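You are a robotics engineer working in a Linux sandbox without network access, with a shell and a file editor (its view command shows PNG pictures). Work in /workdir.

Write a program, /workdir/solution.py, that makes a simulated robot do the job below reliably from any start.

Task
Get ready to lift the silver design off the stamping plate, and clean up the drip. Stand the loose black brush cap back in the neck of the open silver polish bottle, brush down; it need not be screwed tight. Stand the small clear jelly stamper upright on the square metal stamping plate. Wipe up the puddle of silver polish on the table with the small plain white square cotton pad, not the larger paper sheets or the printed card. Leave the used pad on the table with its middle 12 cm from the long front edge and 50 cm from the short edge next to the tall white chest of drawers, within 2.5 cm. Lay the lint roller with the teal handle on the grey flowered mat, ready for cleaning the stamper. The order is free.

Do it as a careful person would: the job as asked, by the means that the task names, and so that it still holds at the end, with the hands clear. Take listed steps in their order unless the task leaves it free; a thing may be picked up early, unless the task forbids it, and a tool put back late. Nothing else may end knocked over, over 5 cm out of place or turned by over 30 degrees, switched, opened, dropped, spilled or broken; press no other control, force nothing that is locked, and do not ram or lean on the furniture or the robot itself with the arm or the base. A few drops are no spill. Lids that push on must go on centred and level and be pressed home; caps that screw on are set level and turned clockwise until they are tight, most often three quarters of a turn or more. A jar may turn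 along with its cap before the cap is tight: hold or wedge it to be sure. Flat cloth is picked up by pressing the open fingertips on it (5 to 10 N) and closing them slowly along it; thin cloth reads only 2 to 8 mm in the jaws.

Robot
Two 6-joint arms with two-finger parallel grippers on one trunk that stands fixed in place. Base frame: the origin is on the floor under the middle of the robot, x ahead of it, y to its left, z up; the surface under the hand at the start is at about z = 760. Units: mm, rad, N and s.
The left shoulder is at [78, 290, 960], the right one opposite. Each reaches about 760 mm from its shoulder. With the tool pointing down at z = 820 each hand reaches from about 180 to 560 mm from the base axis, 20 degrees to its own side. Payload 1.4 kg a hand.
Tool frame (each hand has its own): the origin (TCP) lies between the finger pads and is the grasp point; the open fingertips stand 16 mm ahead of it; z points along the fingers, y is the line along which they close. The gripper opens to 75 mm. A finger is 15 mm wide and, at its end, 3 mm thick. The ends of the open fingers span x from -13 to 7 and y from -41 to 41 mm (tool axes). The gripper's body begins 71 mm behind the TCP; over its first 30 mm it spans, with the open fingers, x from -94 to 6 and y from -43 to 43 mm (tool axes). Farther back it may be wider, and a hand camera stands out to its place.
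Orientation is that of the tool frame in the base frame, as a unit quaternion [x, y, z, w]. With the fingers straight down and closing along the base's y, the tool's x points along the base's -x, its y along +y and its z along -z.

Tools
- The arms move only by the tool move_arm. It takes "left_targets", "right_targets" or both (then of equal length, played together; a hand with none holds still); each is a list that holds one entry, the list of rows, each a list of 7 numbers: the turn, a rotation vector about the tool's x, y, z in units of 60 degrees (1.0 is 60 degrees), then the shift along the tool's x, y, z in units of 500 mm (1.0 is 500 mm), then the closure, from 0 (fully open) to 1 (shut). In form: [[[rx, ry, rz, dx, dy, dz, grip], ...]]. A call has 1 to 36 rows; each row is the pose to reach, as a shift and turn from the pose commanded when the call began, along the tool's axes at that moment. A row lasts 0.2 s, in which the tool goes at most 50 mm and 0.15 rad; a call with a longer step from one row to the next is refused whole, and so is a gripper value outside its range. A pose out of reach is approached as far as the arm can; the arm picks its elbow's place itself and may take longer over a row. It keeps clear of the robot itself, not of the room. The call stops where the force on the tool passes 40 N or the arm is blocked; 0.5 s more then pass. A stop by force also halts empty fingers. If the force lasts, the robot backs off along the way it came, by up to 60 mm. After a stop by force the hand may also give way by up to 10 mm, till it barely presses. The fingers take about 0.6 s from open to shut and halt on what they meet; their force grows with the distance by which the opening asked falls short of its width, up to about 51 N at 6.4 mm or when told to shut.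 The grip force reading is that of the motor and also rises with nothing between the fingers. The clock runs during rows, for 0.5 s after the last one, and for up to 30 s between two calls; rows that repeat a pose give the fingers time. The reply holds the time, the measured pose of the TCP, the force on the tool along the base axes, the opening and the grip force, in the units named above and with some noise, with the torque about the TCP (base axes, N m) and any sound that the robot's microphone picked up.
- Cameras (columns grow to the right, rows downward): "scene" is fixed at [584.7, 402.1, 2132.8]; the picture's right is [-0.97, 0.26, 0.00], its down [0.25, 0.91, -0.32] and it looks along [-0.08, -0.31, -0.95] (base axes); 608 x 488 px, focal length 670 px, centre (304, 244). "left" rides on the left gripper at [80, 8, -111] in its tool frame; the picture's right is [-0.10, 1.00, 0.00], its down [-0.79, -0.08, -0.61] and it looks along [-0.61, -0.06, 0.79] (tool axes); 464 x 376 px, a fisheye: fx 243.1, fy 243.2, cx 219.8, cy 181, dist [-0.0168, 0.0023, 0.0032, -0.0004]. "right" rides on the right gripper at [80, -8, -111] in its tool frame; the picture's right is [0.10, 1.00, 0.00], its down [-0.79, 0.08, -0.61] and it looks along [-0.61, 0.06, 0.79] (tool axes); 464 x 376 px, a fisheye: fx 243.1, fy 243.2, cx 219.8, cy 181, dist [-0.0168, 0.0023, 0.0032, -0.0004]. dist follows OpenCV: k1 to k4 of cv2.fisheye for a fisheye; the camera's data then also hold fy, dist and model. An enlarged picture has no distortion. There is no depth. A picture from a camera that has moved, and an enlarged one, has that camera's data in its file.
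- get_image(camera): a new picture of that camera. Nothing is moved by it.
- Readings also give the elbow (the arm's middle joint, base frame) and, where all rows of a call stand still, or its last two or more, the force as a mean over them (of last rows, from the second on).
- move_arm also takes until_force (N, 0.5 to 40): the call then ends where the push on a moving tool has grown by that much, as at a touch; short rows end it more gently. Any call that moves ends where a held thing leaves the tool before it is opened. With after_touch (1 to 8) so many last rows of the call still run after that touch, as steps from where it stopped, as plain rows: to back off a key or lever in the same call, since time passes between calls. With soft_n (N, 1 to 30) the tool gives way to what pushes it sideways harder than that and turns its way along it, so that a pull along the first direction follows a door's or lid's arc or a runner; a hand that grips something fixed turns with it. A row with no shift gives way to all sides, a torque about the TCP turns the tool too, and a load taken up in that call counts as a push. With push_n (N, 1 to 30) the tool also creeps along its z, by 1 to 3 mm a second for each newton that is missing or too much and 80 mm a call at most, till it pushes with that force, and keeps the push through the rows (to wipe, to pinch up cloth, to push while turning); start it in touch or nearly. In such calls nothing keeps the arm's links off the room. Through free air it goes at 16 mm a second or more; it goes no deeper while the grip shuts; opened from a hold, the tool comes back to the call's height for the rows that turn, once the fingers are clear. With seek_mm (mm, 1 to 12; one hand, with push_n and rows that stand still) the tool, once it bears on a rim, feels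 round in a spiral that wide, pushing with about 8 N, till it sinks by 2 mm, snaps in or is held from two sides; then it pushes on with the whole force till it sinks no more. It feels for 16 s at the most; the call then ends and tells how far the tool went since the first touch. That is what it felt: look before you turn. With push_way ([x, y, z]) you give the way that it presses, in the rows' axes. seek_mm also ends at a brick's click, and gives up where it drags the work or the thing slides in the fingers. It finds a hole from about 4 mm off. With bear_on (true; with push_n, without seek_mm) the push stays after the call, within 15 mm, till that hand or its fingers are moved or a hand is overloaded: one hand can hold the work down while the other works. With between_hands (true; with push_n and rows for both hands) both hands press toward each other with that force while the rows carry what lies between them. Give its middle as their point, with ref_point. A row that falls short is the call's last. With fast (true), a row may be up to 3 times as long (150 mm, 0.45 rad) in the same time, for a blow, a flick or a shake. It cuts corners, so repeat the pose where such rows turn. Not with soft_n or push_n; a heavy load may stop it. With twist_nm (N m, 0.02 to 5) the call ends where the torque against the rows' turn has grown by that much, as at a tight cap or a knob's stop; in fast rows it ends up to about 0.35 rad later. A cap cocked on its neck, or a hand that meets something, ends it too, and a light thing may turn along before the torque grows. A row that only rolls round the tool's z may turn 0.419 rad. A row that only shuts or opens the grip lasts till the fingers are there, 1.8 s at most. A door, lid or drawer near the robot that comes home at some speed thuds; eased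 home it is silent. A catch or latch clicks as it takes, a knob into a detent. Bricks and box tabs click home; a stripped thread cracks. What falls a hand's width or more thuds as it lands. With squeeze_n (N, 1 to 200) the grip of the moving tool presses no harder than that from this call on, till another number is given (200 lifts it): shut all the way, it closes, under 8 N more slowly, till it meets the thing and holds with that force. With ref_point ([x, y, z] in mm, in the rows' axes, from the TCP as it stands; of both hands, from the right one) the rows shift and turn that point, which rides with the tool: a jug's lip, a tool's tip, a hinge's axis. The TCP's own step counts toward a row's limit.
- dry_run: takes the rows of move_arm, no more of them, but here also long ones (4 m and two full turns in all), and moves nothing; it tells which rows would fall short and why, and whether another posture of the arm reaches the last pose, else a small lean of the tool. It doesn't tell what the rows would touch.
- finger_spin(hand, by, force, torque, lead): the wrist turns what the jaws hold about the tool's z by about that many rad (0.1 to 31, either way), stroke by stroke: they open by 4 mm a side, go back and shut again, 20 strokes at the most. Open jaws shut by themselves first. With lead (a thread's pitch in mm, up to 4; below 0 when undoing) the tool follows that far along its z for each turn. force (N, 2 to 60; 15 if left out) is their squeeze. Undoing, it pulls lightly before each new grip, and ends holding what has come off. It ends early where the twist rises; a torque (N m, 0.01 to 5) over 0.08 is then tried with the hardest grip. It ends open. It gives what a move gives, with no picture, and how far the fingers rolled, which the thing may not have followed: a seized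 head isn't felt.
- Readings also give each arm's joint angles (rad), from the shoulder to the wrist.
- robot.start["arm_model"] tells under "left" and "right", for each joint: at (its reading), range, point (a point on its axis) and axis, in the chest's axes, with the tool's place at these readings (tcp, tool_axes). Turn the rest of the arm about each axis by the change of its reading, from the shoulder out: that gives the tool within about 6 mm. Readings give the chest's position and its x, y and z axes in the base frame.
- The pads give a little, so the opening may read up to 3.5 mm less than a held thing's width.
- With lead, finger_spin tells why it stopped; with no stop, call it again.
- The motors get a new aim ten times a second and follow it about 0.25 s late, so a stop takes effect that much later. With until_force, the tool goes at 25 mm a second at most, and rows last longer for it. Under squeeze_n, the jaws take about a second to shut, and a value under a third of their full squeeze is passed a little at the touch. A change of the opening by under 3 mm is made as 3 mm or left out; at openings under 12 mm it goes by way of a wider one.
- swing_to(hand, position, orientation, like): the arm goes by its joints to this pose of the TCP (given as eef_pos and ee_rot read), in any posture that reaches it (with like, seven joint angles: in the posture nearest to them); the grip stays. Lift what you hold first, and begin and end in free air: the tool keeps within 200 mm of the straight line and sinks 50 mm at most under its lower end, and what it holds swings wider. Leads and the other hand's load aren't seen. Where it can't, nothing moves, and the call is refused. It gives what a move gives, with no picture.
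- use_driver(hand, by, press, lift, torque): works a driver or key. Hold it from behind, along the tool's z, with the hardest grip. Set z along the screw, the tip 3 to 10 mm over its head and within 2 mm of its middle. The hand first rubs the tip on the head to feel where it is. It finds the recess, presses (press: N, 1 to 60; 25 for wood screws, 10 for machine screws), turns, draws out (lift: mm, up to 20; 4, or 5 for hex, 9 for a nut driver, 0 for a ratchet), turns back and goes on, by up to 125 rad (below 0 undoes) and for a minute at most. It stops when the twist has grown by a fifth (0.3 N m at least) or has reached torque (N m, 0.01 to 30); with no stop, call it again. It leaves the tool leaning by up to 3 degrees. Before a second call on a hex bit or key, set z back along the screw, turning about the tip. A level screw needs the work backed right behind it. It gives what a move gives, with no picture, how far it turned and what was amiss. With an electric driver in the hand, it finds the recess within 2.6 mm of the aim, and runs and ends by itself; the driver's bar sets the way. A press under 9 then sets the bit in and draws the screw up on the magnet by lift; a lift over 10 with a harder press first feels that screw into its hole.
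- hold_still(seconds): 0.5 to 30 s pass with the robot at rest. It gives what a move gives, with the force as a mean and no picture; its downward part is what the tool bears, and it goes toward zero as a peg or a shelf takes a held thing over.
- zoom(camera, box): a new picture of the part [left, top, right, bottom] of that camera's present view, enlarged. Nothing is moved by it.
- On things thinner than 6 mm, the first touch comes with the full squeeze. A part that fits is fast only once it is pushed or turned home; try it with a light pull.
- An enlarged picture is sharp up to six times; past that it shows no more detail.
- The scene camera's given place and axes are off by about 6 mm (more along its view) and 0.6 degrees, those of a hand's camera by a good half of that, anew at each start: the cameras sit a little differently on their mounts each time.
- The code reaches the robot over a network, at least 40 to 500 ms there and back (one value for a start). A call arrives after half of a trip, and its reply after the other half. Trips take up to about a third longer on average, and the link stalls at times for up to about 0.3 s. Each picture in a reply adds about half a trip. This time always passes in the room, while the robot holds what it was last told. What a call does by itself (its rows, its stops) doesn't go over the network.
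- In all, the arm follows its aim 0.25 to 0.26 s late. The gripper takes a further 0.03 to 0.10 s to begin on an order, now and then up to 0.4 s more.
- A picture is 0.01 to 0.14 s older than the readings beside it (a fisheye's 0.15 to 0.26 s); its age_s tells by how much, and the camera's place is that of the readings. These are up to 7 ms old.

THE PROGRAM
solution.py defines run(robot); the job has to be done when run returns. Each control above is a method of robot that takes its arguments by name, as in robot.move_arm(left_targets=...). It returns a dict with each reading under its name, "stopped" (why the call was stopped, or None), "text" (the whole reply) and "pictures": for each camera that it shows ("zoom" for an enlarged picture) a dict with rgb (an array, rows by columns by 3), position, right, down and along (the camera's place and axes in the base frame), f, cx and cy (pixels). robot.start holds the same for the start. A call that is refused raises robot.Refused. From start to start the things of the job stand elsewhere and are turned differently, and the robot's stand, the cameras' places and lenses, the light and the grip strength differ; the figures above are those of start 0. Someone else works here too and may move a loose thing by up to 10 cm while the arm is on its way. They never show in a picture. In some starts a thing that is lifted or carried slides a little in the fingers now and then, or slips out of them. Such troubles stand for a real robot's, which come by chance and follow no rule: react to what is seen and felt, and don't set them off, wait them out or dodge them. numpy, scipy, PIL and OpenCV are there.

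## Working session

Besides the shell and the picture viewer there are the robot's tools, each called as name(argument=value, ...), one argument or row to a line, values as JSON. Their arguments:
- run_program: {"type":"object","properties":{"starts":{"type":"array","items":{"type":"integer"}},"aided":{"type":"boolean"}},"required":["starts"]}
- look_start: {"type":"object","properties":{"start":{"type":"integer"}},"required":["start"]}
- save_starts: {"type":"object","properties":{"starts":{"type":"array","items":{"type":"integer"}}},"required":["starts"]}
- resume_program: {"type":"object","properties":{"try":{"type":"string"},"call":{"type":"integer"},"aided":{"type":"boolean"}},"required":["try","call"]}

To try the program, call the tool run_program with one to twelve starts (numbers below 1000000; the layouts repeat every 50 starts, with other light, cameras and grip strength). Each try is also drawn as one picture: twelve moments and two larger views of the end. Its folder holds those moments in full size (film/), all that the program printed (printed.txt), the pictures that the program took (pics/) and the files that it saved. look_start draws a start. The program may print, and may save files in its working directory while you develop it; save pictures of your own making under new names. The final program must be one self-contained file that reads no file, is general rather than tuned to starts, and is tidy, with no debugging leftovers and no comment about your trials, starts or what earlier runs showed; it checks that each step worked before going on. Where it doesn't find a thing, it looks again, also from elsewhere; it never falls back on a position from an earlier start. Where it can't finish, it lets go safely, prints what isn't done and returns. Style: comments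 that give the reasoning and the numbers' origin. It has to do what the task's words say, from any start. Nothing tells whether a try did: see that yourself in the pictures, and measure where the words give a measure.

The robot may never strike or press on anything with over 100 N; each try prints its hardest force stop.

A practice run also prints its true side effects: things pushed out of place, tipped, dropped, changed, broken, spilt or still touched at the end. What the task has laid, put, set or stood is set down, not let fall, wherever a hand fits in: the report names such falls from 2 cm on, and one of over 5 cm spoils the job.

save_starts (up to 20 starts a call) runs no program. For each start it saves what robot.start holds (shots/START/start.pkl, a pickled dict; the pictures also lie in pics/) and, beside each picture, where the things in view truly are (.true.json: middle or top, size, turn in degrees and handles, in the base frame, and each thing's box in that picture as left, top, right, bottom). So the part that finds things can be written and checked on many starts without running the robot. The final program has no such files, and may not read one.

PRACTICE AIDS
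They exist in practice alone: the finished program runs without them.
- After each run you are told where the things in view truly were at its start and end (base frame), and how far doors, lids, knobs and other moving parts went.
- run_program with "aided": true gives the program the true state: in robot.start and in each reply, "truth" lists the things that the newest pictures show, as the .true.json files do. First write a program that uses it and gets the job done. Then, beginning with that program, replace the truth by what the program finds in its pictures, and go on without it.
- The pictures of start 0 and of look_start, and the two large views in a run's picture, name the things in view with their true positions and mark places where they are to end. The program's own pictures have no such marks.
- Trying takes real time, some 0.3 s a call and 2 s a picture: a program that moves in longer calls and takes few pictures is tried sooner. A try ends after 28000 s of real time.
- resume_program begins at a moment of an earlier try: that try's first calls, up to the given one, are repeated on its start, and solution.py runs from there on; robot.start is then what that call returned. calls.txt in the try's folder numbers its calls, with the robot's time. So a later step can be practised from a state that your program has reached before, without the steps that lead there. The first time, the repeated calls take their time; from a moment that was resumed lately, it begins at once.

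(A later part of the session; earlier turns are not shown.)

View /workdir/v/a.png

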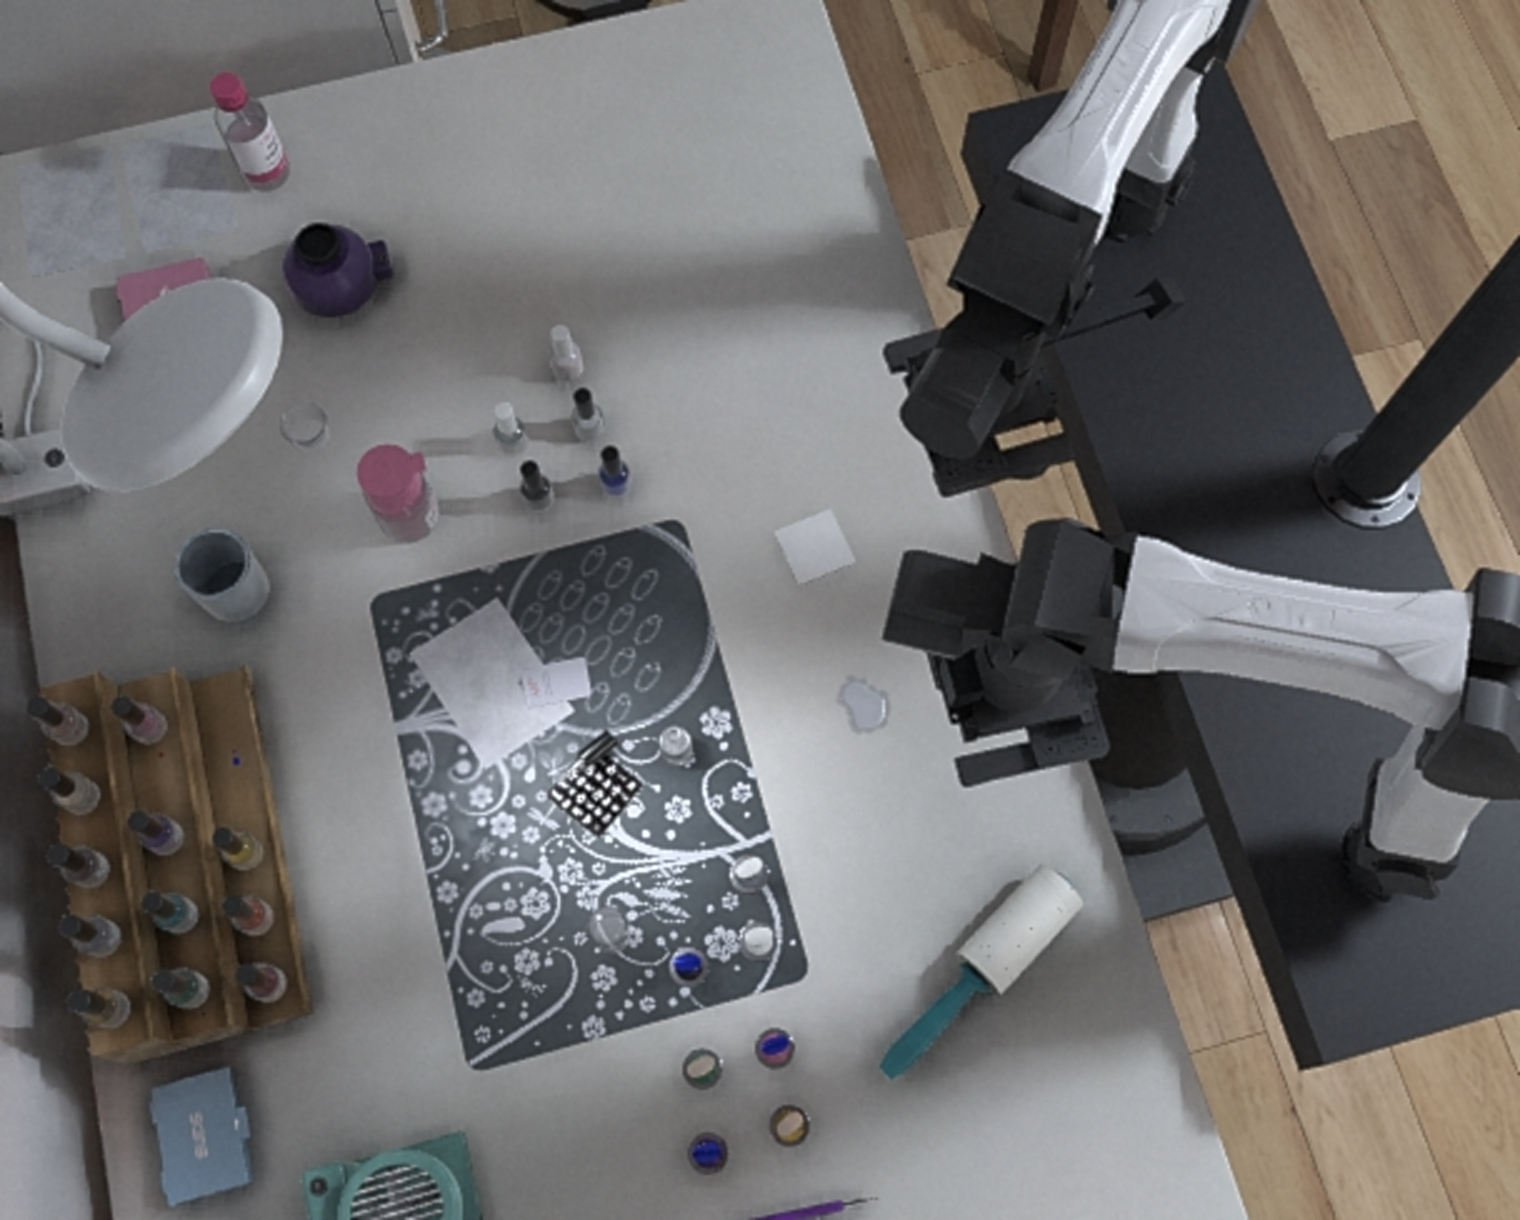

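View /workdir/v/b.png

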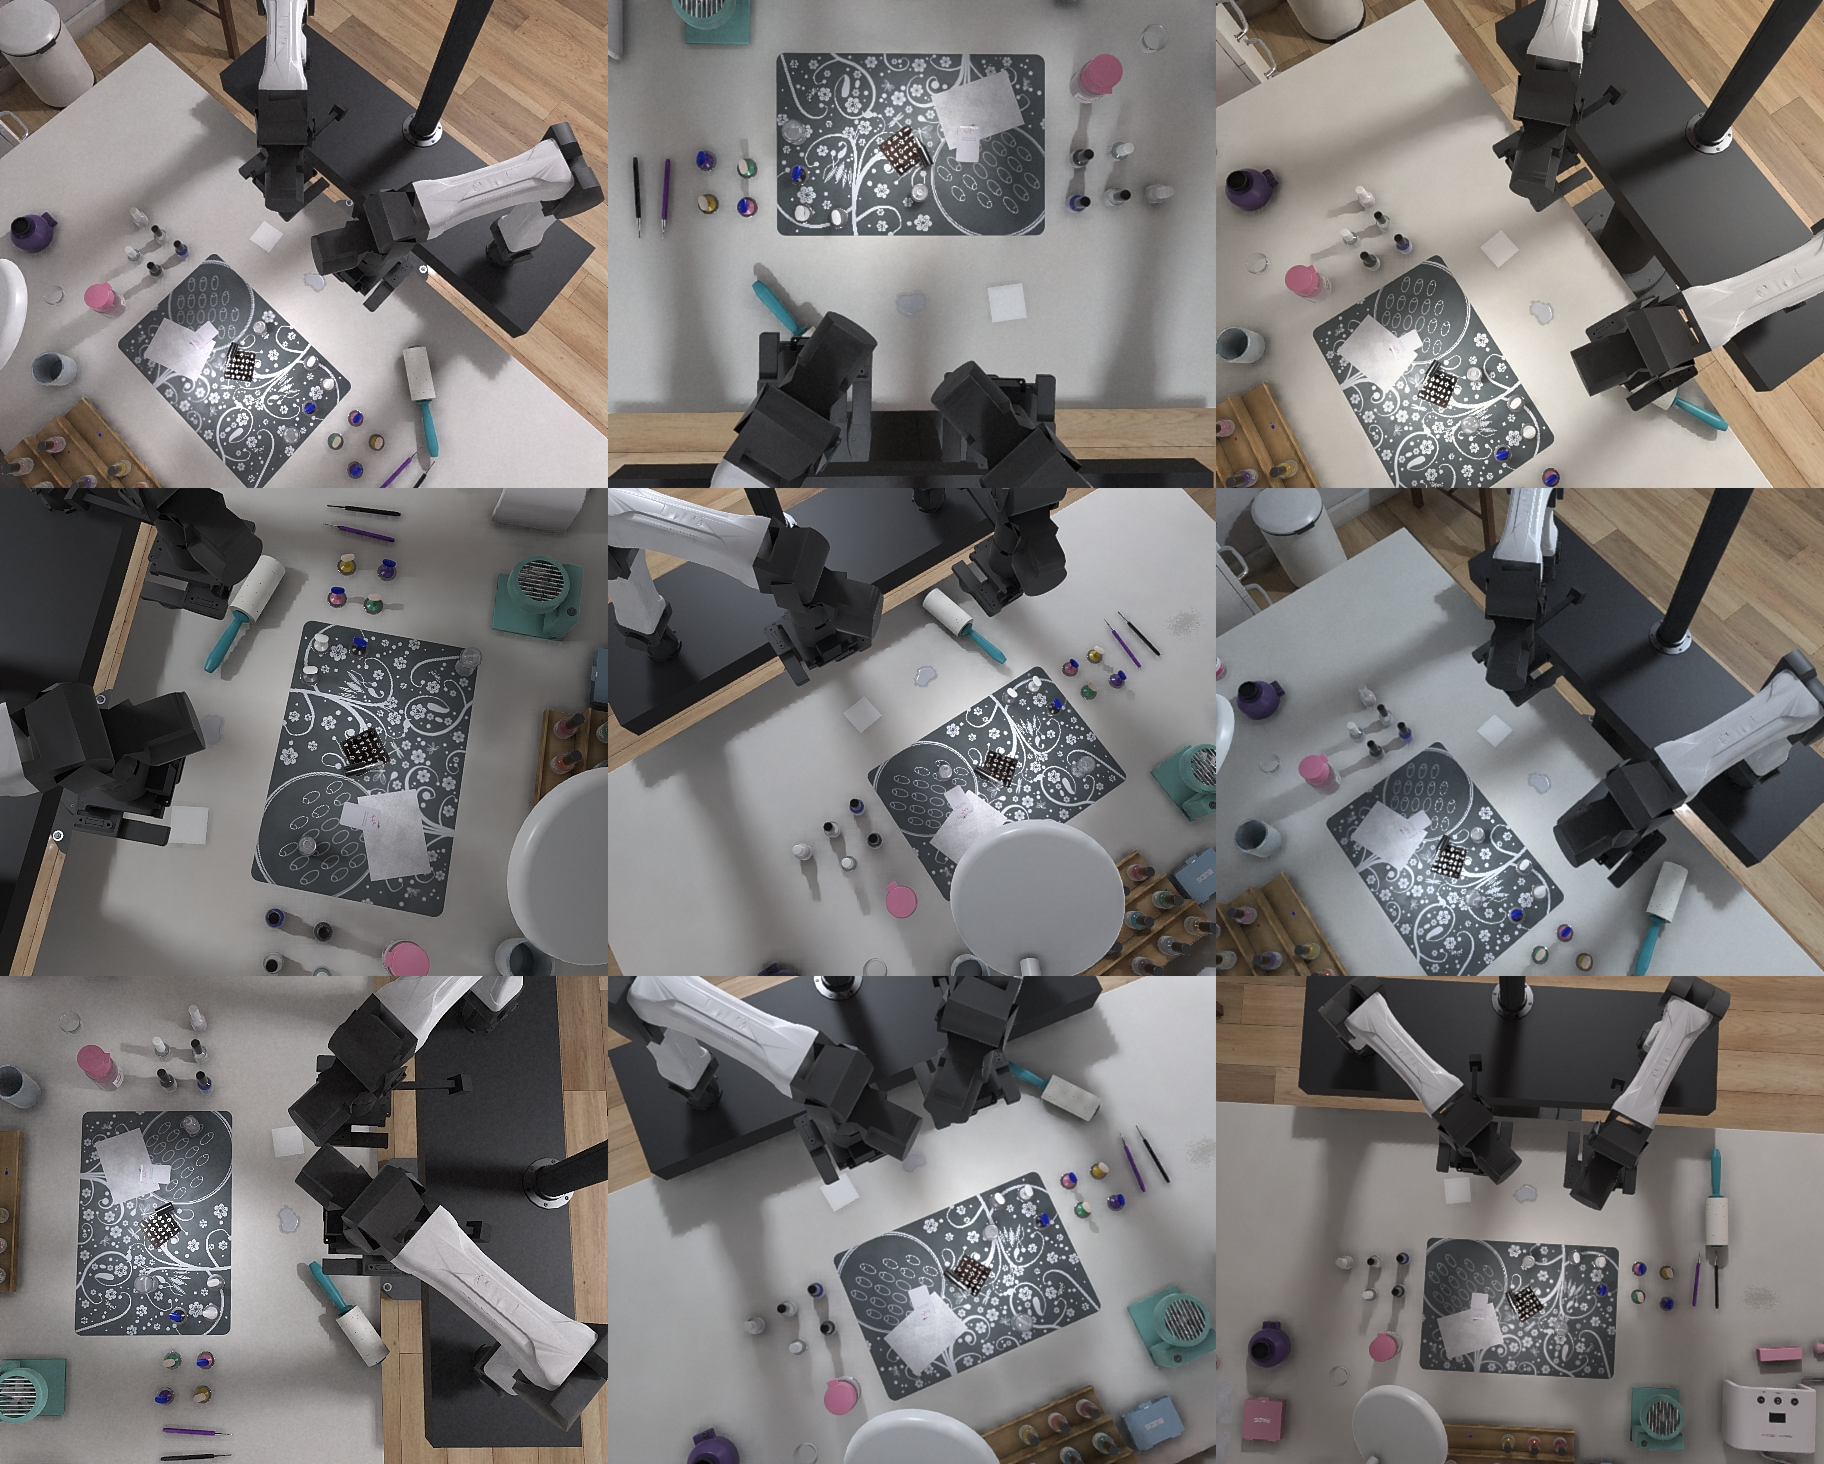

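```bash
cd /workdir; cat > lay.py <<'E'
from tools import *
import sys,glob
for s in range(50):
    try: d=start(s)
    except: continue
    T={}
    caps=[]
    for c in ['scene','left','right']:
        for o in json.load(open(f'shots/{s}/pics/000_{c}.true.json'))['things']:
            if o['name']=='polish brush cap':
                if o['tilt']>30: T['cap']=o
            else: T[o['name']]=o
    m=np.array(T['flowered work mat']['centre'])
    def f(n):
        if n not in T: return 'none'
        o=T[n];c=np.array(o['centre'])-m
        return '%4d %4d y%4s'%(c[0],c[1],int(o.get('yaw',0)))
    p=d['pictures']['scene']
    print('%2d'%s,'mat',m[:2],T['flowered work mat']['yaw'],'|cap',f('cap'),'|bot',f('silver stamping polish'),'|st',f('jelly stamper'),'|pl',f('penguin stamping plate'),'|pad',f('cotton pad'),'|rol',f('lint roller'),'|cam',p['position'].astype(int),int(p['f']))
E
python3 lay.py; python3 -c "
from tools import *
names={}
for s in range(30):
  for c in ['scene','left','right']:
    t=json.load(open(f'shots/{s}/pics/000_{c}.true.json'))['things']
    m=[o for o in truth(s) if o['name']=='flowered work mat'][0]['centre']
    for o in t:
        p=np.array(o.get('centre',o.get('top')))-[m[0],m[1],0]
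        names.setdefault(o['name'],set()).add((tuple(p.astype(int).tolist()),str(o.get('size'))))
for n,v in names.items(): print(n,len(v),list(v)[:5])
"
```

```text
 0 mat [648.  50.] -90.0 |cap   -7  -15 y  32 |bot  -84   -5 y -66 |st    6  133 y-109 |pl   -9   12 y 126 |pad -248 -150 y   0 |rol -268  245 y-150 |cam [ 584  402 2132] 670
 1 mat [598.  50.] -90.0 |cap   -7  -15 y  32 |bot  -92  -12 y  76 |st   14  183 y  47 |pl   -9   12 y 126 |pad -248 -150 y   0 |rol -217  328 y-129 |cam [ 572  231 1852] 512
 2 mat [648.   0.] -90.0 |cap   -7  -15 y  32 |bot  -76  -12 y 156 |st   14  178 y  -6 |pl   -9   12 y 126 |pad -248 -150 y   0 |rol -295  170 y-140 |cam [ 508   29 1811] 670
 3 mat [648. 100.] -90.0 |cap   -7  -15 y  32 |bot  -79   30 y 146 |st  -28  102 y  95 |pl   -9   12 y 126 |pad -248 -150 y   0 |rol -355  261 y -61 |cam [ 525  232 1851] 566
 4 mat [598.   0.] -90.0 |cap   -7  -15 y  32 |bot  -68 -147 y -17 |st  122  177 y  75 |pl   -9   12 y 126 |pad -248 -150 y   0 |rol -240  186 y  73 |cam [ 540 -231 1776] 670
 5 mat [598. 100.] -90.0 |cap   -7  -15 y  32 |bot  -58  -81 y 115 |st   77  139 y -40 |pl   -9   12 y 126 |pad -248 -150 y   0 |rol -282  123 y-168 |cam [ 687 -141 1734] 520
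 6 mat [598.  50.] -90.0 |cap   -7  -15 y  32 |bot  -82   10 y  91 |st   -3  104 y-146 |pl   -9   12 y 126 |pad -248 -150 y   0 |rol -245  343 y-154 |cam [ 592  299 1827] 547
 7 mat [648.  50.] -90.0 |cap   -7  -14 y  32 |bot  -68 -178 y-116 |st    6  117 y 163 |pl   -9   12 y 127 |pad -248 -150 y   0 |rol -352  168 y 125 |cam [ 375  159 1807] 564
 8 mat [548.   0.] -90.0 |cap   -7  -15 y  32 |bot  -66   77 y -80 |st  103   59 y  85 |pl   -9   12 y 126 |pad -248 -150 y   0 |rol -280  289 y  38 |cam [ 555 -111 1809] 572
 9 mat [598.  50.] -90.0 |cap   -7  -15 y  32 |bot -101   14 y -37 |st   35   89 y-161 |pl   -9   12 y 126 |pad -248 -150 y   0 |rol -259  411 y   3 |cam [ 504   34 2223] 670
10 mat [598. 100.] -90.0 |cap   -7  -15 y  32 |bot  -55 -140 y  62 |st   51   83 y -82 |pl   -9   12 y 126 |pad -248 -150 y   0 |rol -358  158 y -63 |cam [ 564 -107 1785] 584
11 mat [598. 100.] -90.0 |cap   -7  -15 y  32 |bot -125  -99 y  -4 |st   89  154 y 119 |pl   -9   12 y 126 |pad -248 -150 y   0 |rol -324  399 y-155 |cam [ 357  293 1888] 439
12 mat [598. 100.] -90.0 |cap   -7  -15 y  32 |bot -124 -115 y-168 |st   26  181 y  30 |pl   -9   12 y 126 |pad -248 -150 y   0 |rol -291  194 y -42 |cam [ 709  409 2097] 670
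13 mat [598.  50.] -90.0 |cap   -7  -15 y  32 |bot -100 -172 y -55 |st   65  107 y-100 |pl   -9   12 y 126 |pad -248 -150 y   0 |rol -253  280 y-165 |cam [ 298  252 2171] 670
14 mat [648.   0.] -90.0 |cap   -7  -15 y  32 |bot -120  -65 y 148 |st   93  185 y-142 |pl   -9   12 y 126 |pad -248 -150 y   0 |rol -281  227 y  35 |cam [ 693 -221 1755] 486
15 mat [648.   0.] -90.0 |cap   -7  -14 y  32 |bot -116    2 y 110 |st    4  117 y 176 |pl   -9   12 y 127 |pad -248 -150 y   0 |rol -263  185 y  93 |cam [ 682  457 2071] 670
16 mat [598. 100.] -90.0 |cap   -7  -14 y  32 |bot -105 -154 y-144 |st  112  143 y -95 |pl   -9   12 y 127 |pad -248 -150 y   0 |rol -308  398 y -41 |cam [ 617  256 2233] 670
17 mat [548.   0.] -90.0 |cap   -7  -15 y  32 |bot -132   58 y 175 |st   60  142 y-166 |pl   -9   12 y 126 |pad -248 -150 y   0 |rol -217  212 y  76 |cam [ 531 -190 1785] 667
18 mat [648.  50.] -90.0 |cap   -7  -15 y  32 |bot -100 -131 y-170 |st    6   92 y  58 |pl   -9   12 y 126 |pad -248 -150 y   0 |rol -226  329 y  78 |cam [ 511  352 1848] 443
19 mat [598.   0.] -90.0 |cap   -7  -15 y  32 |bot  -67 -102 y  47 |st  -59  105 y-112 |pl   -9   12 y 126 |pad -248 -150 y   0 |rol -267  259 y 119 |cam [ 602 -240 1769] 562
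20 mat [598. 100.] -90.0 |cap   -7  -15 y  32 |bot -109  -61 y  99 |st   87   68 y -80 |pl   -9   12 y 126 |pad -248 -150 y   0 |rol -235  198 y-134 |cam [ 539   20 2172] 670
21 mat [598.  50.] -90.0 |cap   -7  -15 y  32 |bot  -95  -12 y 134 |st   47  107 y -52 |pl   -9   12 y 126 |pad -248 -150 y   0 |rol -336  211 y -50 |cam [ 710   53 1776] 607
22 mat [598. 100.] -90.0 |cap   -7  -15 y  32 |bot -113   52 y  31 |st   57  154 y-150 |pl   -9   12 y 126 |pad -248 -150 y   0 |rol -236  255 y -33 |cam [ 564  144 2188] 670
23 mat [548. 100.] -90.0 |cap   -7  -15 y  32 |bot  -45 -132 y -21 |st   -3  106 y  37 |pl   -9   12 y 126 |pad -248 -150 y   0 |rol -234  334 y -60 |cam [ 661   38 1825] 670
24 mat [598. 100.] -90.0 |cap   -7  -15 y  32 |bot -105  -92 y  27 |st   50   95 y 144 |pl   -9   12 y 126 |pad -248 -150 y   0 |rol -318  394 y 147 |cam [ 618  362 1854] 554
25 mat [598.   0.] -90.0 |cap   -7  -15 y  32 |bot  -49  -90 y -42 |st  -70   65 y-178 |pl   -9   12 y 126 |pad -248 -150 y   0 |rol -194  277 y  77 |cam [ 594 -215 1783] 540
26 mat [648.  50.] -90.0 |cap   -7  -15 y  32 |bot  -58 -144 y -56 |st   66  151 y 151 |pl   -9   12 y 126 |pad -248 -150 y   0 |rol -266  139 y-149 |cam [ 632  174 1758] 459
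27 mat [598.   0.] -90.0 |cap   -7  -15 y  32 |bot  -95   -7 y  52 |st  109   96 y -23 |pl   -9   12 y 126 |pad -248 -150 y   0 |rol -195  368 y 113 |cam [ 419  170 1883] 364
28 mat [548. 100.] -90.0 |cap   -7  -15 y  32 |bot -121 -150 y 145 |st   60  129 y 129 |pl   -9   12 y 126 |pad -248 -150 y   0 |rol -252  146 y 140 |cam [ 131  123 1779] 551
29 mat [598.  50.] -90.0 |cap   -7  -15 y  32 |bot  -98 -180 y   0 |st  107  137 y 176 |pl   -9   12 y 126 |pad -248 -150 y   0 |rol -187  350 y  91 |cam [ 604  623 2124] 633
polish brush cap 5 [((-7, -15, 770), '[16.0, 16.0, 61.0]'), ((-93, -255, 798), '[16.0, 16.0, 61.0]'), ((-23, -260, 798), '[16.0, 16.0, 61.0]'), ((-7, -14, 770), '[16.0, 16.0, 61.0]'), ((-83, -315, 798), '[16.0, 16.0, 61.0]')]
silver stamping polish 30 [((-120, -65, 785), '[28.0, 28.0, 47.0]'), ((-109, -61, 785), '[28.0, 28.0, 47.0]'), ((-76, -12, 785), '[28.0, 28.0, 47.0]'), ((-79, 30, 785), '[28.0, 28.0, 47.0]'), ((-92, -12, 785), '[28.0, 28.0, 47.0]')]
jelly stamper 30 [((35, 89, 784), '[34.0, 34.0, 46.0]'), ((14, 183, 784), '[34.0, 34.0, 46.0]'), ((-3, 106, 784), '[34.0, 34.0, 46.0]'), ((89, 154, 784), '[34.0, 34.0, 46.0]'), ((6, 117, 784), '[34.0, 34.0, 46.0]')]
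penguin stamping plate 1 [((-9, 12, 762), '[60.0, 60.0, 1.0]')]
cotton pad 1 [((-248, -150, 761), 'None')]
table front strip 1 [((-293, 0, 760), '[1200.0, 240.0]')]
lint roller 30 [((-358, 158, 783), '[213.0, 32.0, 24.0]'), ((-282, 123, 783), '[213.0, 32.0, 24.0]'), ((-236, 255, 783), '[213.0, 32.0, 24.0]'), ((-355, 261, 783), '[213.0, 32.0, 24.0]'), ((-308, 398, 783), '[213.0, 32.0, 24.0]')]
flowered work mat 1 [((0, 0, 761), '[420.0, 285.0, 1.0]')]
sticky roll 27 [((-334, 137, 783), 'None'), ((-292, 304, 783), 'None'), ((-303, 266, 783), 'None'), ((-291, 178, 783), 'None'), ((-240, 321, 783), 'None')]
practice nail on the grey stand 1 [((-115, 115, 778), '[32.0, 32.0, 33.0]')]
practice nail on the white stand 1 [((-108, 170, 778), '[32.0, 32.0, 33.0]')]
practice nail on the pink stand 1 [((-98, 255, 777), '[32.0, 32.0, 33.0]')]
practice nail on the black stand 1 [((-48, 175, 778), '[32.0, 32.0, 33.0]')]
blue stamping polish 1 [((-93, -255, 783), '[28.0, 28.0, 47.0]')]
jelly stamper head 6 [((-28, 102, 813), 'None'), ((-3, 104, 813), 'None'), ((-70, 65, 813), 'None'), ((-3, 106, 813), 'None'), ((6, 133, 813), 'None')]
practice nail on the yellow stand 1 [((-93, 315, 777), '[32.0, 32.0, 33.0]')]
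practice nail on the green stand 1 [((-38, 255, 777), '[32.0, 32.0, 33.0]')]
white stamping polish 1 [((-83, -315, 783), '[28.0, 28.0, 47.0]')]
```

look_start(
  start=2,
)

```text
time: 0.0
left_eef_pos: [308.1, 124.6, 999.7]
left_ee_rot: [0.003, 1.0, 0.006, -0.004]
left_contact_force: [-1.0, -0.3, 0.5]
left_torque: [0.03, -0.04, -0.04]
left_width: 75.0
left_grip_force: 0.1
left_joint angles: [0.545, 0.281, 0.0, 1.428, 1.445, 1.578, 0.539]
left_elbow: [139.8, 251.9, 1214.1]
right_eef_pos: [256.0, -91.2, 999.5]
right_ee_rot: [-0.002, 1.0, 0.004, -0.002]
right_contact_force: [-0.4, 1.0, -0.1]
right_torque: [0.01, 0.02, 0.02]
right_width: 75.0
right_grip_force: 0.2
right_joint angles: [0.712, 0.176, 0.0, 1.557, 1.405, 1.562, 0.709]
right_elbow: [110.1, -256.9, 1220.1]
chest position: [-0.1, -0.1, 960.1]
chest axes: [[1.0, -0.0002, 0.0], [0.0002, 1.0, 0.0], [0.0, 0.0, 1.0]]
pictures: runs/003_start2/pics/000_scene.png, runs/003_start2/pics/000_right.png, runs/003_start2/pics/000_left.png
```

View /workdir/runs/003_start2/pics/000_scene.png

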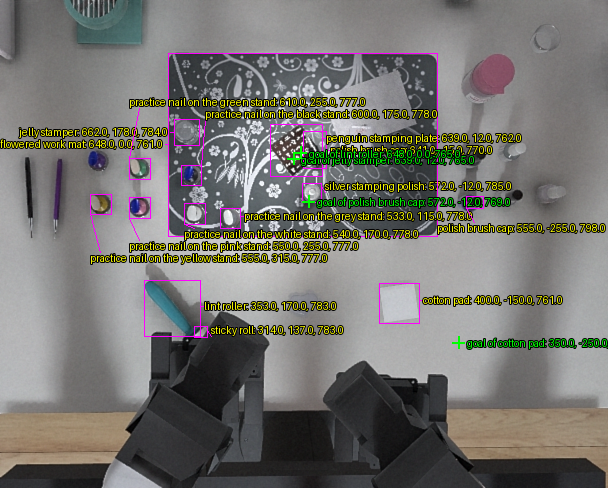

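```bash
cd /workdir; python3 -c "
from tools import *
d=start(0)['pictures']
save('v/a.png',cv2.resize(grid([d['left']['rgb'],d['right']['rgb']],2),None,fx=2,fy=2,interpolation=cv2.INTER_CUBIC))
"
```

```text
(no output)
```

View /workdir/v/a.png

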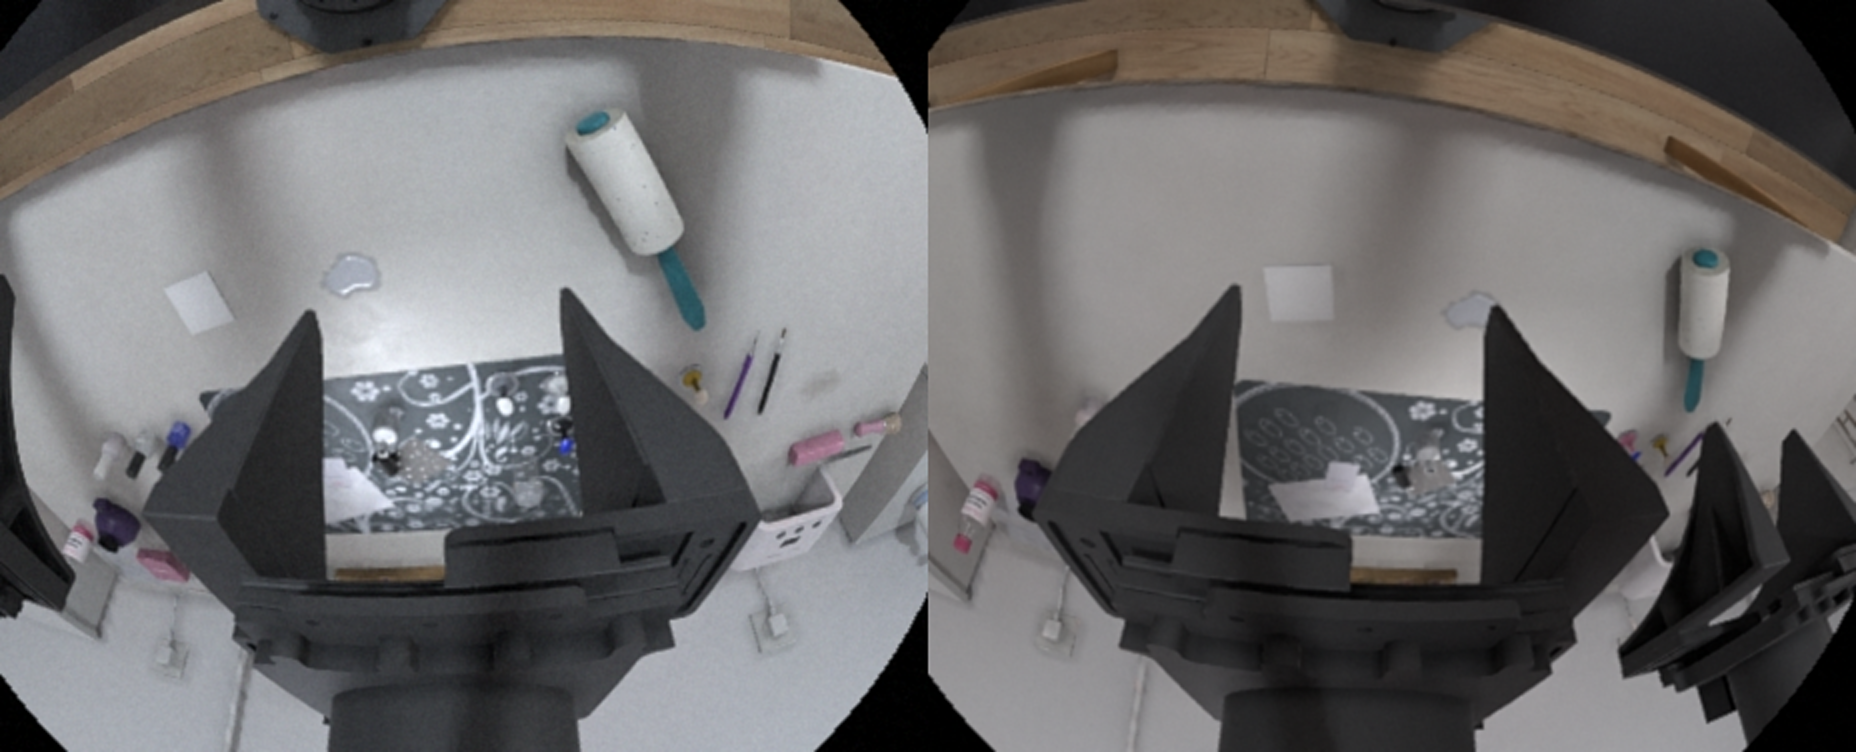

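```bash
cd /workdir; cat > solution.py <<'E'
import numpy as np, pickle, time, os
from PIL import Image
def proj(p,P):
    d=np.array(P)-p['position'];z=d@p['along']
    return p['cx']+p['f']*(d@p['right'])/z,p['cy']+p['f']*(d@p['down'])/z
def run(robot):
    print(os.getcwd(), [m for m in dir(robot) if not m.startswith('_')])
    s=robot.start
    print(list(s.keys()))
    sc=s['pictures']['scene']
    T={}
    for o in (s['truth'] if isinstance(s['truth'],list) else s['truth']['things']):
        if o['name']=='polish brush cap' and o['tilt']<30: continue
        T[o['name']]=o
    rows=[[0,0,0,0,0.06*k,0,0] for k in range(1,5)]
    rowsr=[[0,0,0,0,-0.06*k,0,0] for k in range(1,5)]
    t=time.time()
    r=robot.move_arm(left_targets=[rows],right_targets=[rowsr])
    print(time.time()-t,r['text'],list(r['pictures'].keys()),list(r.keys()))
    for n in ['polish brush cap','silver stamping polish','jelly stamper','cotton pad','lint roller']:
        u,v=proj(sc,T[n]['centre'])
        w=50 if n!='lint roller' else 100
        t=time.time()
        r=robot.zoom(camera='scene',box=[int(u-w),int(v-w*0.8),int(u+w),int(v+w*0.8)])
        p=r['pictures']['zoom']
        print(n,time.time()-t,[int(u-w),int(v-w*0.8),int(u+w),int(v+w*0.8)],{a:(b if a!='rgb' else b.shape) for a,b in p.items()},list(r.keys()),r['text'])
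    r=robot.zoom(camera='left',box=[120,130,320,290])
    p=r['pictures']['zoom']
    print({a:(b if a!='rgb' else b.shape) for a,b in p.items()})
    r=robot.get_image(camera='left')
    p=r['pictures']['left']
    print({a:(b if a!='rgb' else b.shape) for a,b in p.items()},r['text'])
    r=robot.zoom(camera='left',box=[0,0,464,376])
    p=r['pictures']['zoom']
    print({a:(b if a!='rgb' else b.shape) for a,b in p.items()})
    r=robot.zoom(camera='scene',box=[200,200,300,300])
    p=r['pictures']['zoom']
    print({a:(b if a!='rgb' else b.shape) for a,b in p.items()})
    r=robot.hold_still(seconds=1)
    print(r['text'])
    r=robot.dry_run(left_targets=[[[0,0,0,-0.8,0,0.3,0]]])
    print(r)
E
```

```text
(no output)
```

run_program(
  starts=[2],
  aided=true,
)

```text
start 2: the program ran to its end; ended at 7 s after 12 calls; force stops 0; side effects: none; picture: runs/004_start2/film.png
truly, at the start (base frame, mm): polish brush cap middle [641.0, -15.0, 770.0], turned 32.0 degrees; silver stamping polish middle [572.0, -12.0, 785.0], turned 156.0 degrees; jelly stamper middle [662.0, 178.0, 784.0], turned -6.0 degrees; penguin stamping plate middle [639.0, 12.0, 762.0], turned 126.0 degrees; cotton pad middle [400.0, -150.0, 761.0], its own corners [[369.0, -127.0, 761.0], [377.0, -181.0, 761.0], [431.0, -173.0, 761.0], [423.0, -119.0, 761.0]], 100% lying open; table front strip top [355.0, 0.0, 760.0], turned -90.0 degrees; lint roller middle [353.0, 170.0, 783.0], turned -140.0 degrees; flowered work mat middle [648.0, 0.0, 761.0], turned -90.0 degrees; sticky roll middle [314.0, 137.0, 783.0], turned to -0.0 degrees (shut 0.0, open 360.0); practice nail on the grey stand middle [533.0, 115.0, 778.0], turned -78.0 degrees; practice nail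 on the white stand middle [540.0, 170.0, 778.0], turned -95.0 degrees; practice nail on the pink stand middle [550.0, 255.0, 777.0], turned -86.0 degrees; practice nail on the black stand middle [600.0, 175.0, 778.0], turned -104.0 degrees; polish brush cap middle [555.0, -255.0, 798.0], turned -115.0 degrees; practice nail on the yellow stand middle [555.0, 315.0, 777.0], turned -68.0 degrees; practice nail on the green stand middle [610.0, 255.0, 777.0], turned -77.0 degrees
truly, at the end (base frame, mm): polish brush cap middle [641.0, -15.0, 770.0], turned 32.0 degrees; silver stamping polish middle [572.0, -12.0, 785.0], turned 156.0 degrees; jelly stamper middle [662.0, 178.0, 784.0], turned -6.0 degrees; penguin stamping plate middle [639.0, 12.0, 762.0], turned 126.0 degrees; cotton pad middle [400.0, -150.0, 761.0], its own corners [[369.0, -127.0, 761.0], [377.0, -181.0, 761.0], [431.0, -173.0, 761.0], [423.0, -119.0, 761.0]], 100% lying open; table front strip top [355.0, 0.0, 760.0], turned -90.0 degrees; lint roller middle [353.0, 170.0, 783.0], turned -140.0 degrees; flowered work mat middle [648.0, 0.0, 761.0], turned -90.0 degrees; sticky roll middle [314.0, 137.0, 783.0], turned to -0.0 degrees (shut 0.0, open 360.0); practice nail on the white stand middle [540.0, 170.0, 778.0], turned -95.0 degrees; practice nail on the pink stand middle [550.0, 255.0, 777.0], turned -86.0 degrees; practice nail on the grey stand middle [533.0, 115.0, 778.0], turned -78.0 degrees; practice nail on the yellow stand middle [555.0, 315.0, 777.0], turned -68.0 degrees; polish brush cap middle [555.0, -255.0, 798.0], turned -115.0 degrees; polish brush cap middle [565.0, -315.0, 798.0], turned -101.0 degrees; blue stamping polish middle [555.0, -255.0, 783.0], turned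 -115.0 degrees
truly, parts that move: sticky roll turns from 0 (shut) to 360 (open) degrees: -0 at the start, -0 to -0 on the way, -0 at the end
0, 61.0], 'yaw': 32.0, 'tilt': 90, 'foot_top_z': [762.0, 778.0]}, {'name': 'silver stamping polish', 'centre': [572.0, -12.0, 785.0], 'size': [28.0, 28.0, 47.0], 'yaw': 156.0, 'tilt': 0, 'foot_top_z': [761.0, 808.0]}, {'name': 'jelly stamper', 'centre': [662.0, 178.0, 784.0], 'size': [34.0, 34.0, 46.0], 'yaw': -6.0, 'tilt': 0, 'foot_top_z': [761.0, 807.0]}, {'name': 'penguin stamping plate', 'centre': [639.0, 12.0, 762.0], 'size': [60.0, 60.0, 1.0], 'yaw': 126.0, 'tilt': 0, 'foot_top_z': [761.0, 762.0]}, {'name': 'cotton pad', 'centre': [400.0, -150.0, 761.0], 'corners': [[431.0, -173.0, 761.0], [423.0, -119.0, 761.0], [369.0, -127.0, 761.0], [377.0, -181.0, 761.0]], 'top_z': 761.0, 'own_corners': [[369.0, -127.0, 761.0], [377.0, -181.0, 761.0], [431.0, -173.0, 761.0], [423.0, -119.0, 761.0]], 'lies_open': 1.0}, {'name': 'table front strip', 'top': [355.0, 0.0, 760.0], 'size': [1200.0, 240.0], 'yaw': -90.0}, {'name': 'lint roller', 'centre': [353.0, 170.0, 783.0], 'size': [213.0, 32.0, 24.0], 'yaw': -140.0, 'tilt': 0, 'foot_top_z': [771.0, 795.0]}, {'name': 'flowered work mat', 'centre': [648.0, 0.0, 761.0], 'size': [420.0, 285.0, 1.0], 'yaw': -90.0, 'tilt': 0, 'foot_top_z': [760.0, 761.0]}, {'name': 'sticky roll', 'centre': [314.0, 137.0, 783.0], 'moves': 'turns', 'axis': [-0.76, -0.65, 0.0], 'pivot': [353.0, 170.0, 783.0], 'now': -0.0, 'shut_open': [0.0, 360.0]}, {'name': 'practice nail on the white stand', 'centre': [540.0, 170.0, 778.0], 'size': [32.0, 32.0, 33.0], 'yaw': -95.0, 'tilt': 0, 'foot_top_z': [761.0, 795.0]}, {'name': 'practice nail on the pink stand', 'centre': [550.0, 255.0, 777.0], 'size': [32.0, 32.0, 33.0],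 'yaw': -86.0, 'tilt': 0, 'foot_top_z': [760.0, 793.0]}, {'name': 'practice nail on the grey stand', 'centre': [533.0, 115.0, 778.0], 'size': [32.0, 32.0, 33.0], 'yaw': -78.0, 'tilt': 0, 'foot_top_z': [761.0, 795.0]}, {'name': 'practice nail on the yellow stand', 'centre': [555.0, 315.0, 777.0], 'size': [32.0, 32.0, 33.0], 'yaw': -68.0, 'tilt': 0, 'foot_top_z': [760.0, 793.0]}, {'name': 'polish brush cap', 'centre': [555.0, -255.0, 798.0], 'size': [16.0, 16.0, 61.0], 'yaw': -115.0, 'tilt': 0, 'foot_top_z': [767.0, 828.0]}, {'name': 'polish brush cap', 'centre': [565.0, -315.0, 798.0], 'size': [16.0, 16.0, 61.0], 'yaw': -101.0, 'tilt': 0, 'foot_top_z': [767.0, 828.0]}, {'name': 'blue stamping polish', 'centre': [555.0, -255.0, 783.0], 'size': [28.0, 28.0, 47.0], 'yaw': -115.0, 'tilt': 0, 'foot_top_z': [760.0, 807.0]}], 'pictures': {}}
```

```bash
cd /workdir; ls -R runs/004_start2 | head -50; cut -c1-900 runs/004_start2/printed.txt | grep -v "^truth" | head -120; cat runs/004_start2/calls.txt | cut -c1-200
```

```text
runs/004_start2:
calls.txt
film
film.png
pics
printed.txt
solution.py

runs/004_start2/film:
00_0s.png
01_0s.png
02_0s.png
03_7s.png
04_7s.png
05_7s.png
06_7s.png
07_7s.png
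08_7s.png
09_7s.png
10_7s.png
11_7s.png

runs/004_start2/pics:
000_left.json
000_left.png
000_right.json
000_right.png
000_scene.json
000_scene.png
002_zoom.json
002_zoom.png
003_zoom.json
003_zoom.png
004_zoom.json
004_zoom.png
005_zoom.json
005_zoom.png
006_zoom.json
006_zoom.png
007_zoom.json
007_zoom.png
008_left.json
008_left.png
009_zoom.json
009_zoom.png
010_zoom.json
010_zoom.png
/workdir/runs/004_start2 ['Refused', 'start']
['stopped', 'text', 'time', 'left_eef_pos', 'left_ee_rot', 'left_contact_force', 'left_torque', 'left_width', 'left_grip_force', 'left_joint angles', 'left_elbow', 'right_eef_pos', 'right_ee_rot', 'right_contact_force', 'right_torque', 'right_width', 'right_grip_force', 'right_joint angles', 'right_elbow', 'chest position', 'chest axes', 'truth', 'pictures', 'arm_model']
0.5814340114593506 time: 1.5
left_eef_pos: [308.7, 244.2, 1000.4]
left_ee_rot: [0.0, 1.0, 0.007, -0.006]
left_contact_force: [3.0, -1.4, 0.6]
left_torque: [0.0, -0.05, 0.09]
left_width: 75.0
left_grip_force: 0.1
left_joint angles: [0.195, 0.115, 0.0, 1.625, 1.417, 1.583, 0.195]
left_elbow: [109.1, 290.0, 1222.0]
right_eef_pos: [257.4, -211.6, 997.1]
right_ee_rot: [0.0, 1.0, 0.001, -0.002]
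right_contact_force: [2.5, 2.1, 1.6]
right_torque: [-0.07, 0.0, -0.07]
right_width: 75.0
right_grip_force: 0.1
right_joint angles: [0.349, -0.052, 0.0, 1.81, 1.388, 1.569, 0.349]
right_elbow: [66.0, -298.0, 1224.1]
left joints allow a turn about the tool's z of: [2.269, -1.92]
right joints allow a turn about the tool's z of: [1.745, -2.618]
chest position: [-0.1, -0.1, 960.1]
chest axes: [[1.0, 0.0, 0.0], [0.0, 1.0, 0.0], [0.0, 0.0, 1.0]] [] ['stopped', 'text', 'time', 'left_eef_pos', 'left_ee_rot', 'left_contact_force', 'left_torque', 'left_width', 'left_grip_force', 'left_joint angles', 'left_elbow', 'right_eef_pos', 'right_ee_rot', 'right_contact_force', 'right_torque', 'right_width', 'right_grip_force', 'right_joint angles', 'right_elbow', "left joints allow a turn about the tool's z of", "right joints allow a turn about the tool's z of", 'chest position', 'chest axes', 'truth', 'pictures']
polish brush cap 0.5866000652313232 [261, 118, 361, 198] {'position': array([ 508.5,   29.9, 1811.4]), 'right': array([-2.000e-04, -9.995e-01,  3.240e-02]), 'down': array([-1.e+00,  2.e-04,  6.e-04]), 'along': array([-6.000e-04, -3.240e-02, -9.995e-01]), 'f': 4075.9, 'cx': 261.4, 'cy': 766.9, 'age_s': 0.035, 'rgb': (488, 608, 3)} ['stopped', 'text', '6.08 times; it has an f, cx and cy of its own', 'truth', 'pictures'] 6.08 times; it has an f, cx and cy of its own
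silver stamping polish 0.5074670314788818 [259, 162, 359, 242] {'position': array([ 508.5,   29.9, 1811.4]), 'right': array([-2.000e-04, -9.995e-01,  3.240e-02]), 'down': array([-1.e+00,  2.e-04,  6.e-04]), 'along': array([-6.000e-04, -3.240e-02, -9.995e-01]), 'f': 4075.9, 'cx': 273.6, 'cy': 499.4, 'age_s': 0.047, 'rgb': (488, 608, 3)} ['stopped', 'text', '6.08 times; it has an f, cx and cy of its own', 'truth', 'pictures'] 6.08 times; it has an f, cx and cy of its own
jelly stamper 0.4728260040283203 [135, 102, 235, 182] {'position': array([ 508.5,   29.9, 1811.4]), 'right': array([-2.000e-04, -9.995e-01,  3.240e-02]), 'down': array([-1.e+00,  2.e-04,  6.e-04]), 'along': array([-6.000e-04, -3.240e-02, -9.995e-01]), 'f': 4075.9, 'cx': 1027.5, 'cy': 864.2, 'age_s': 0.035, 'rgb': (488, 608, 3)} ['stopped', 'text', '6.08 times; it has an f, cx and cy of its own', 'truth', 'pictures'] 6.08 times; it has an f, cx and cy of its own
cotton pad 0.46077585220336914 [346, 272, 446, 352] {'position': array([ 508.5,   29.9, 1811.4]), 'right': array([-2.000e-04, -9.995e-01,  3.240e-02]), 'down': array([-1.e+00,  2.e-04,  6.e-04]), 'along': array([-6.000e-04, -3.240e-02, -9.995e-01]), 'f': 4075.9, 'cx': -255.4, 'cy': -169.4, 'age_s': 0.034, 'rgb': (488, 608, 3)} ['stopped', 'text', '6.08 times; it has an f, cx and cy of its own', 'truth', 'pictures'] 6.08 times; it has an f, cx and cy of its own
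lint roller 0.494610071182251 [90, 265, 290, 425] {'position': array([ 508.5,   29.9, 1811.4]), 'right': array([-2.000e-04, -9.995e-01,  3.240e-02]), 'down': array([-1.e+00,  2.e-04,  6.e-04]), 'along': array([-6.000e-04, -3.240e-02, -9.995e-01]), 'f': 2038.0, 'cx': 650.6, 'cy': -63.0, 'age_s': 0.023, 'rgb': (488, 608, 3)} ['stopped', 'text', '3.04 times; it has an f, cx and cy of its own', 'truth', 'pictures'] 3.04 times; it has an f, cx and cy of its own
{'position': array([ 229.2,  250.8, 1111.8]), 'right': array([0.0979, 0.9951, 0.0125]), 'down': array([ 0.7952, -0.0858,  0.6002]), 'along': array([ 0.5984, -0.0488, -0.7997]), 'f': 489.1, 'cx': 231.3, 'cy': 160.8, 'age_s': 0.18, 'rgb': (464, 464, 3)}
{'position': array([ 229.2,  250.8, 1111.8]), 'right': array([0.0979, 0.9951, 0.0125]), 'down': array([ 0.7952, -0.0858,  0.6002]), 'along': array([ 0.5984, -0.0488, -0.7997]), 'f': 243.1, 'cx': 219.8, 'cy': 181.0, 'fy': 243.2, 'dist': array([-0.0168,  0.0023,  0.0032, -0.0004]), 'model': 'fisheye', 'age_s': 0.202, 'rgb': (376, 464, 3)} taken
{'position': array([ 229.2,  250.9, 1111.8]), 'right': array([0.098 , 0.9951, 0.0125]), 'down': array([ 0.7952, -0.0858,  0.6002]), 'along': array([ 0.5984, -0.0488, -0.7997]), 'f': 108.2, 'cx': 231.8, 'cy': 231.8, 'age_s': 0.18, 'rgb': (464, 464, 3)}
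{'position': array([ 508.5,   29.9, 1811.4]), 'right': array([-2.000e-04, -9.995e-01,  3.240e-02]), 'down': array([-1.e+00,  2.e-04,  6.e-04]), 'along': array([-6.000e-04, -3.240e-02, -9.995e-01]), 'f': 3271.5, 'cx': 567.5, 'cy': 214.7, 'age_s': 0.034, 'rgb': (488, 608, 3)}
time: 6.7
left_eef_pos: [308.6, 244.3, 1000.2]
left_ee_rot: [0.0, 1.0, 0.008, -0.007]
left_contact_force: [2.1, -1.0, 0.7]
left_mean force: [2.82, -1.02, 1.24]
left_torque: [0.01, 0.01, 0.04]
left_width: 75.0
left_grip_force: 0.0
left_joint angles: [0.195, 0.115, 0.0, 1.625, 1.417, 1.583, 0.195]
left_elbow: [109.1, 290.0, 1222.0]
right_eef_pos: [257.4, -211.9, 997.0]
right_ee_rot: [0.0, 1.0, 0.001, -0.002]
right_contact_force: [2.3, 1.5, 1.6]
right_mean force: [1.96, 1.5, 1.45]
right_torque: [-0.06, 0.02, -0.03]
right_width: 75.0
right_grip_force: 0.0
right_joint angles: [0.349, -0.052, 0.0, 1.812, 1.388, 1.569, 0.349]
right_elbow: [66.0, -298.0, 1224.1]
chest position: [-0.1, -0.1, 960.1]
chest axes: [[1.0, 0.0, 0.0], [0.0, 1.0, 0.0], [0.0, 0.0, 1.0]]
{'stopped': None, 'text': 'left hand would fall short: row 1 (row 1: joint 4 at its end (1 is at the shoulder); short by 235.0 mm and 0.0 rad; no clear posture reaches the last pose from here)', 'left hand would fall short': 'row 1 (row 1: joint 4 at its end (1 is at the shoulder); short by 235.0 mm and 0.0 rad; no clear posture reaches the last pose from here)', 'truth': [{'name': 'polish brush cap', 'centre': [641.0, -15.0, 770.0], 'size': [16.0, 16.0, 61.0], 'yaw': 32.0, 'tilt': 90, 'foot_top_z': [762.0, 778.0]}, {'name': 'silver stamping polish', 'centre': [572.0, -12.0, 785.0], 'size': [28.0, 28.0, 47.0], 'yaw': 156.0, 'tilt': 0, 'foot_top_z': [761.0, 808.0]}, {'name': 'jelly stamper', 'centre': [662.0, 178.0, 784.0], 'size': [34.0, 34.0, 46.0], 'yaw':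 -6.0, 'tilt': 0, 'foot_top_z': [761.0, 807.0]}, {'name': 'penguin stamping plate', 'centre': [639.0, 12.0, 762.0], 'size': [60.0, 60
1 1.5 s move_arm
2 1.7 s zoom
3 2.1 s zoom
4 2.5 s zoom
5 2.9 s zoom
6 3.3 s zoom
7 3.7 s zoom
8 4.1 s get_image
9 4.4 s zoom
10 4.8 s zoom
11 6.7 s hold_still
12 7.0 s dry_run
```

```bash
cd /workdir; python3 -c "
from tools import *
R='runs/004_start2/pics/'
ims=[np.array(Image.open(R+f'00{k}_zoom.png').convert('RGB')) for k in [2,3,4,5,6,7]]
save('v/a.png',grid(ims,3))
save('v/c.png',cv2.resize(ims[0],None,fx=2,fy=2,interpolation=cv2.INTER_CUBIC))
"
```

```text
(no output)
```

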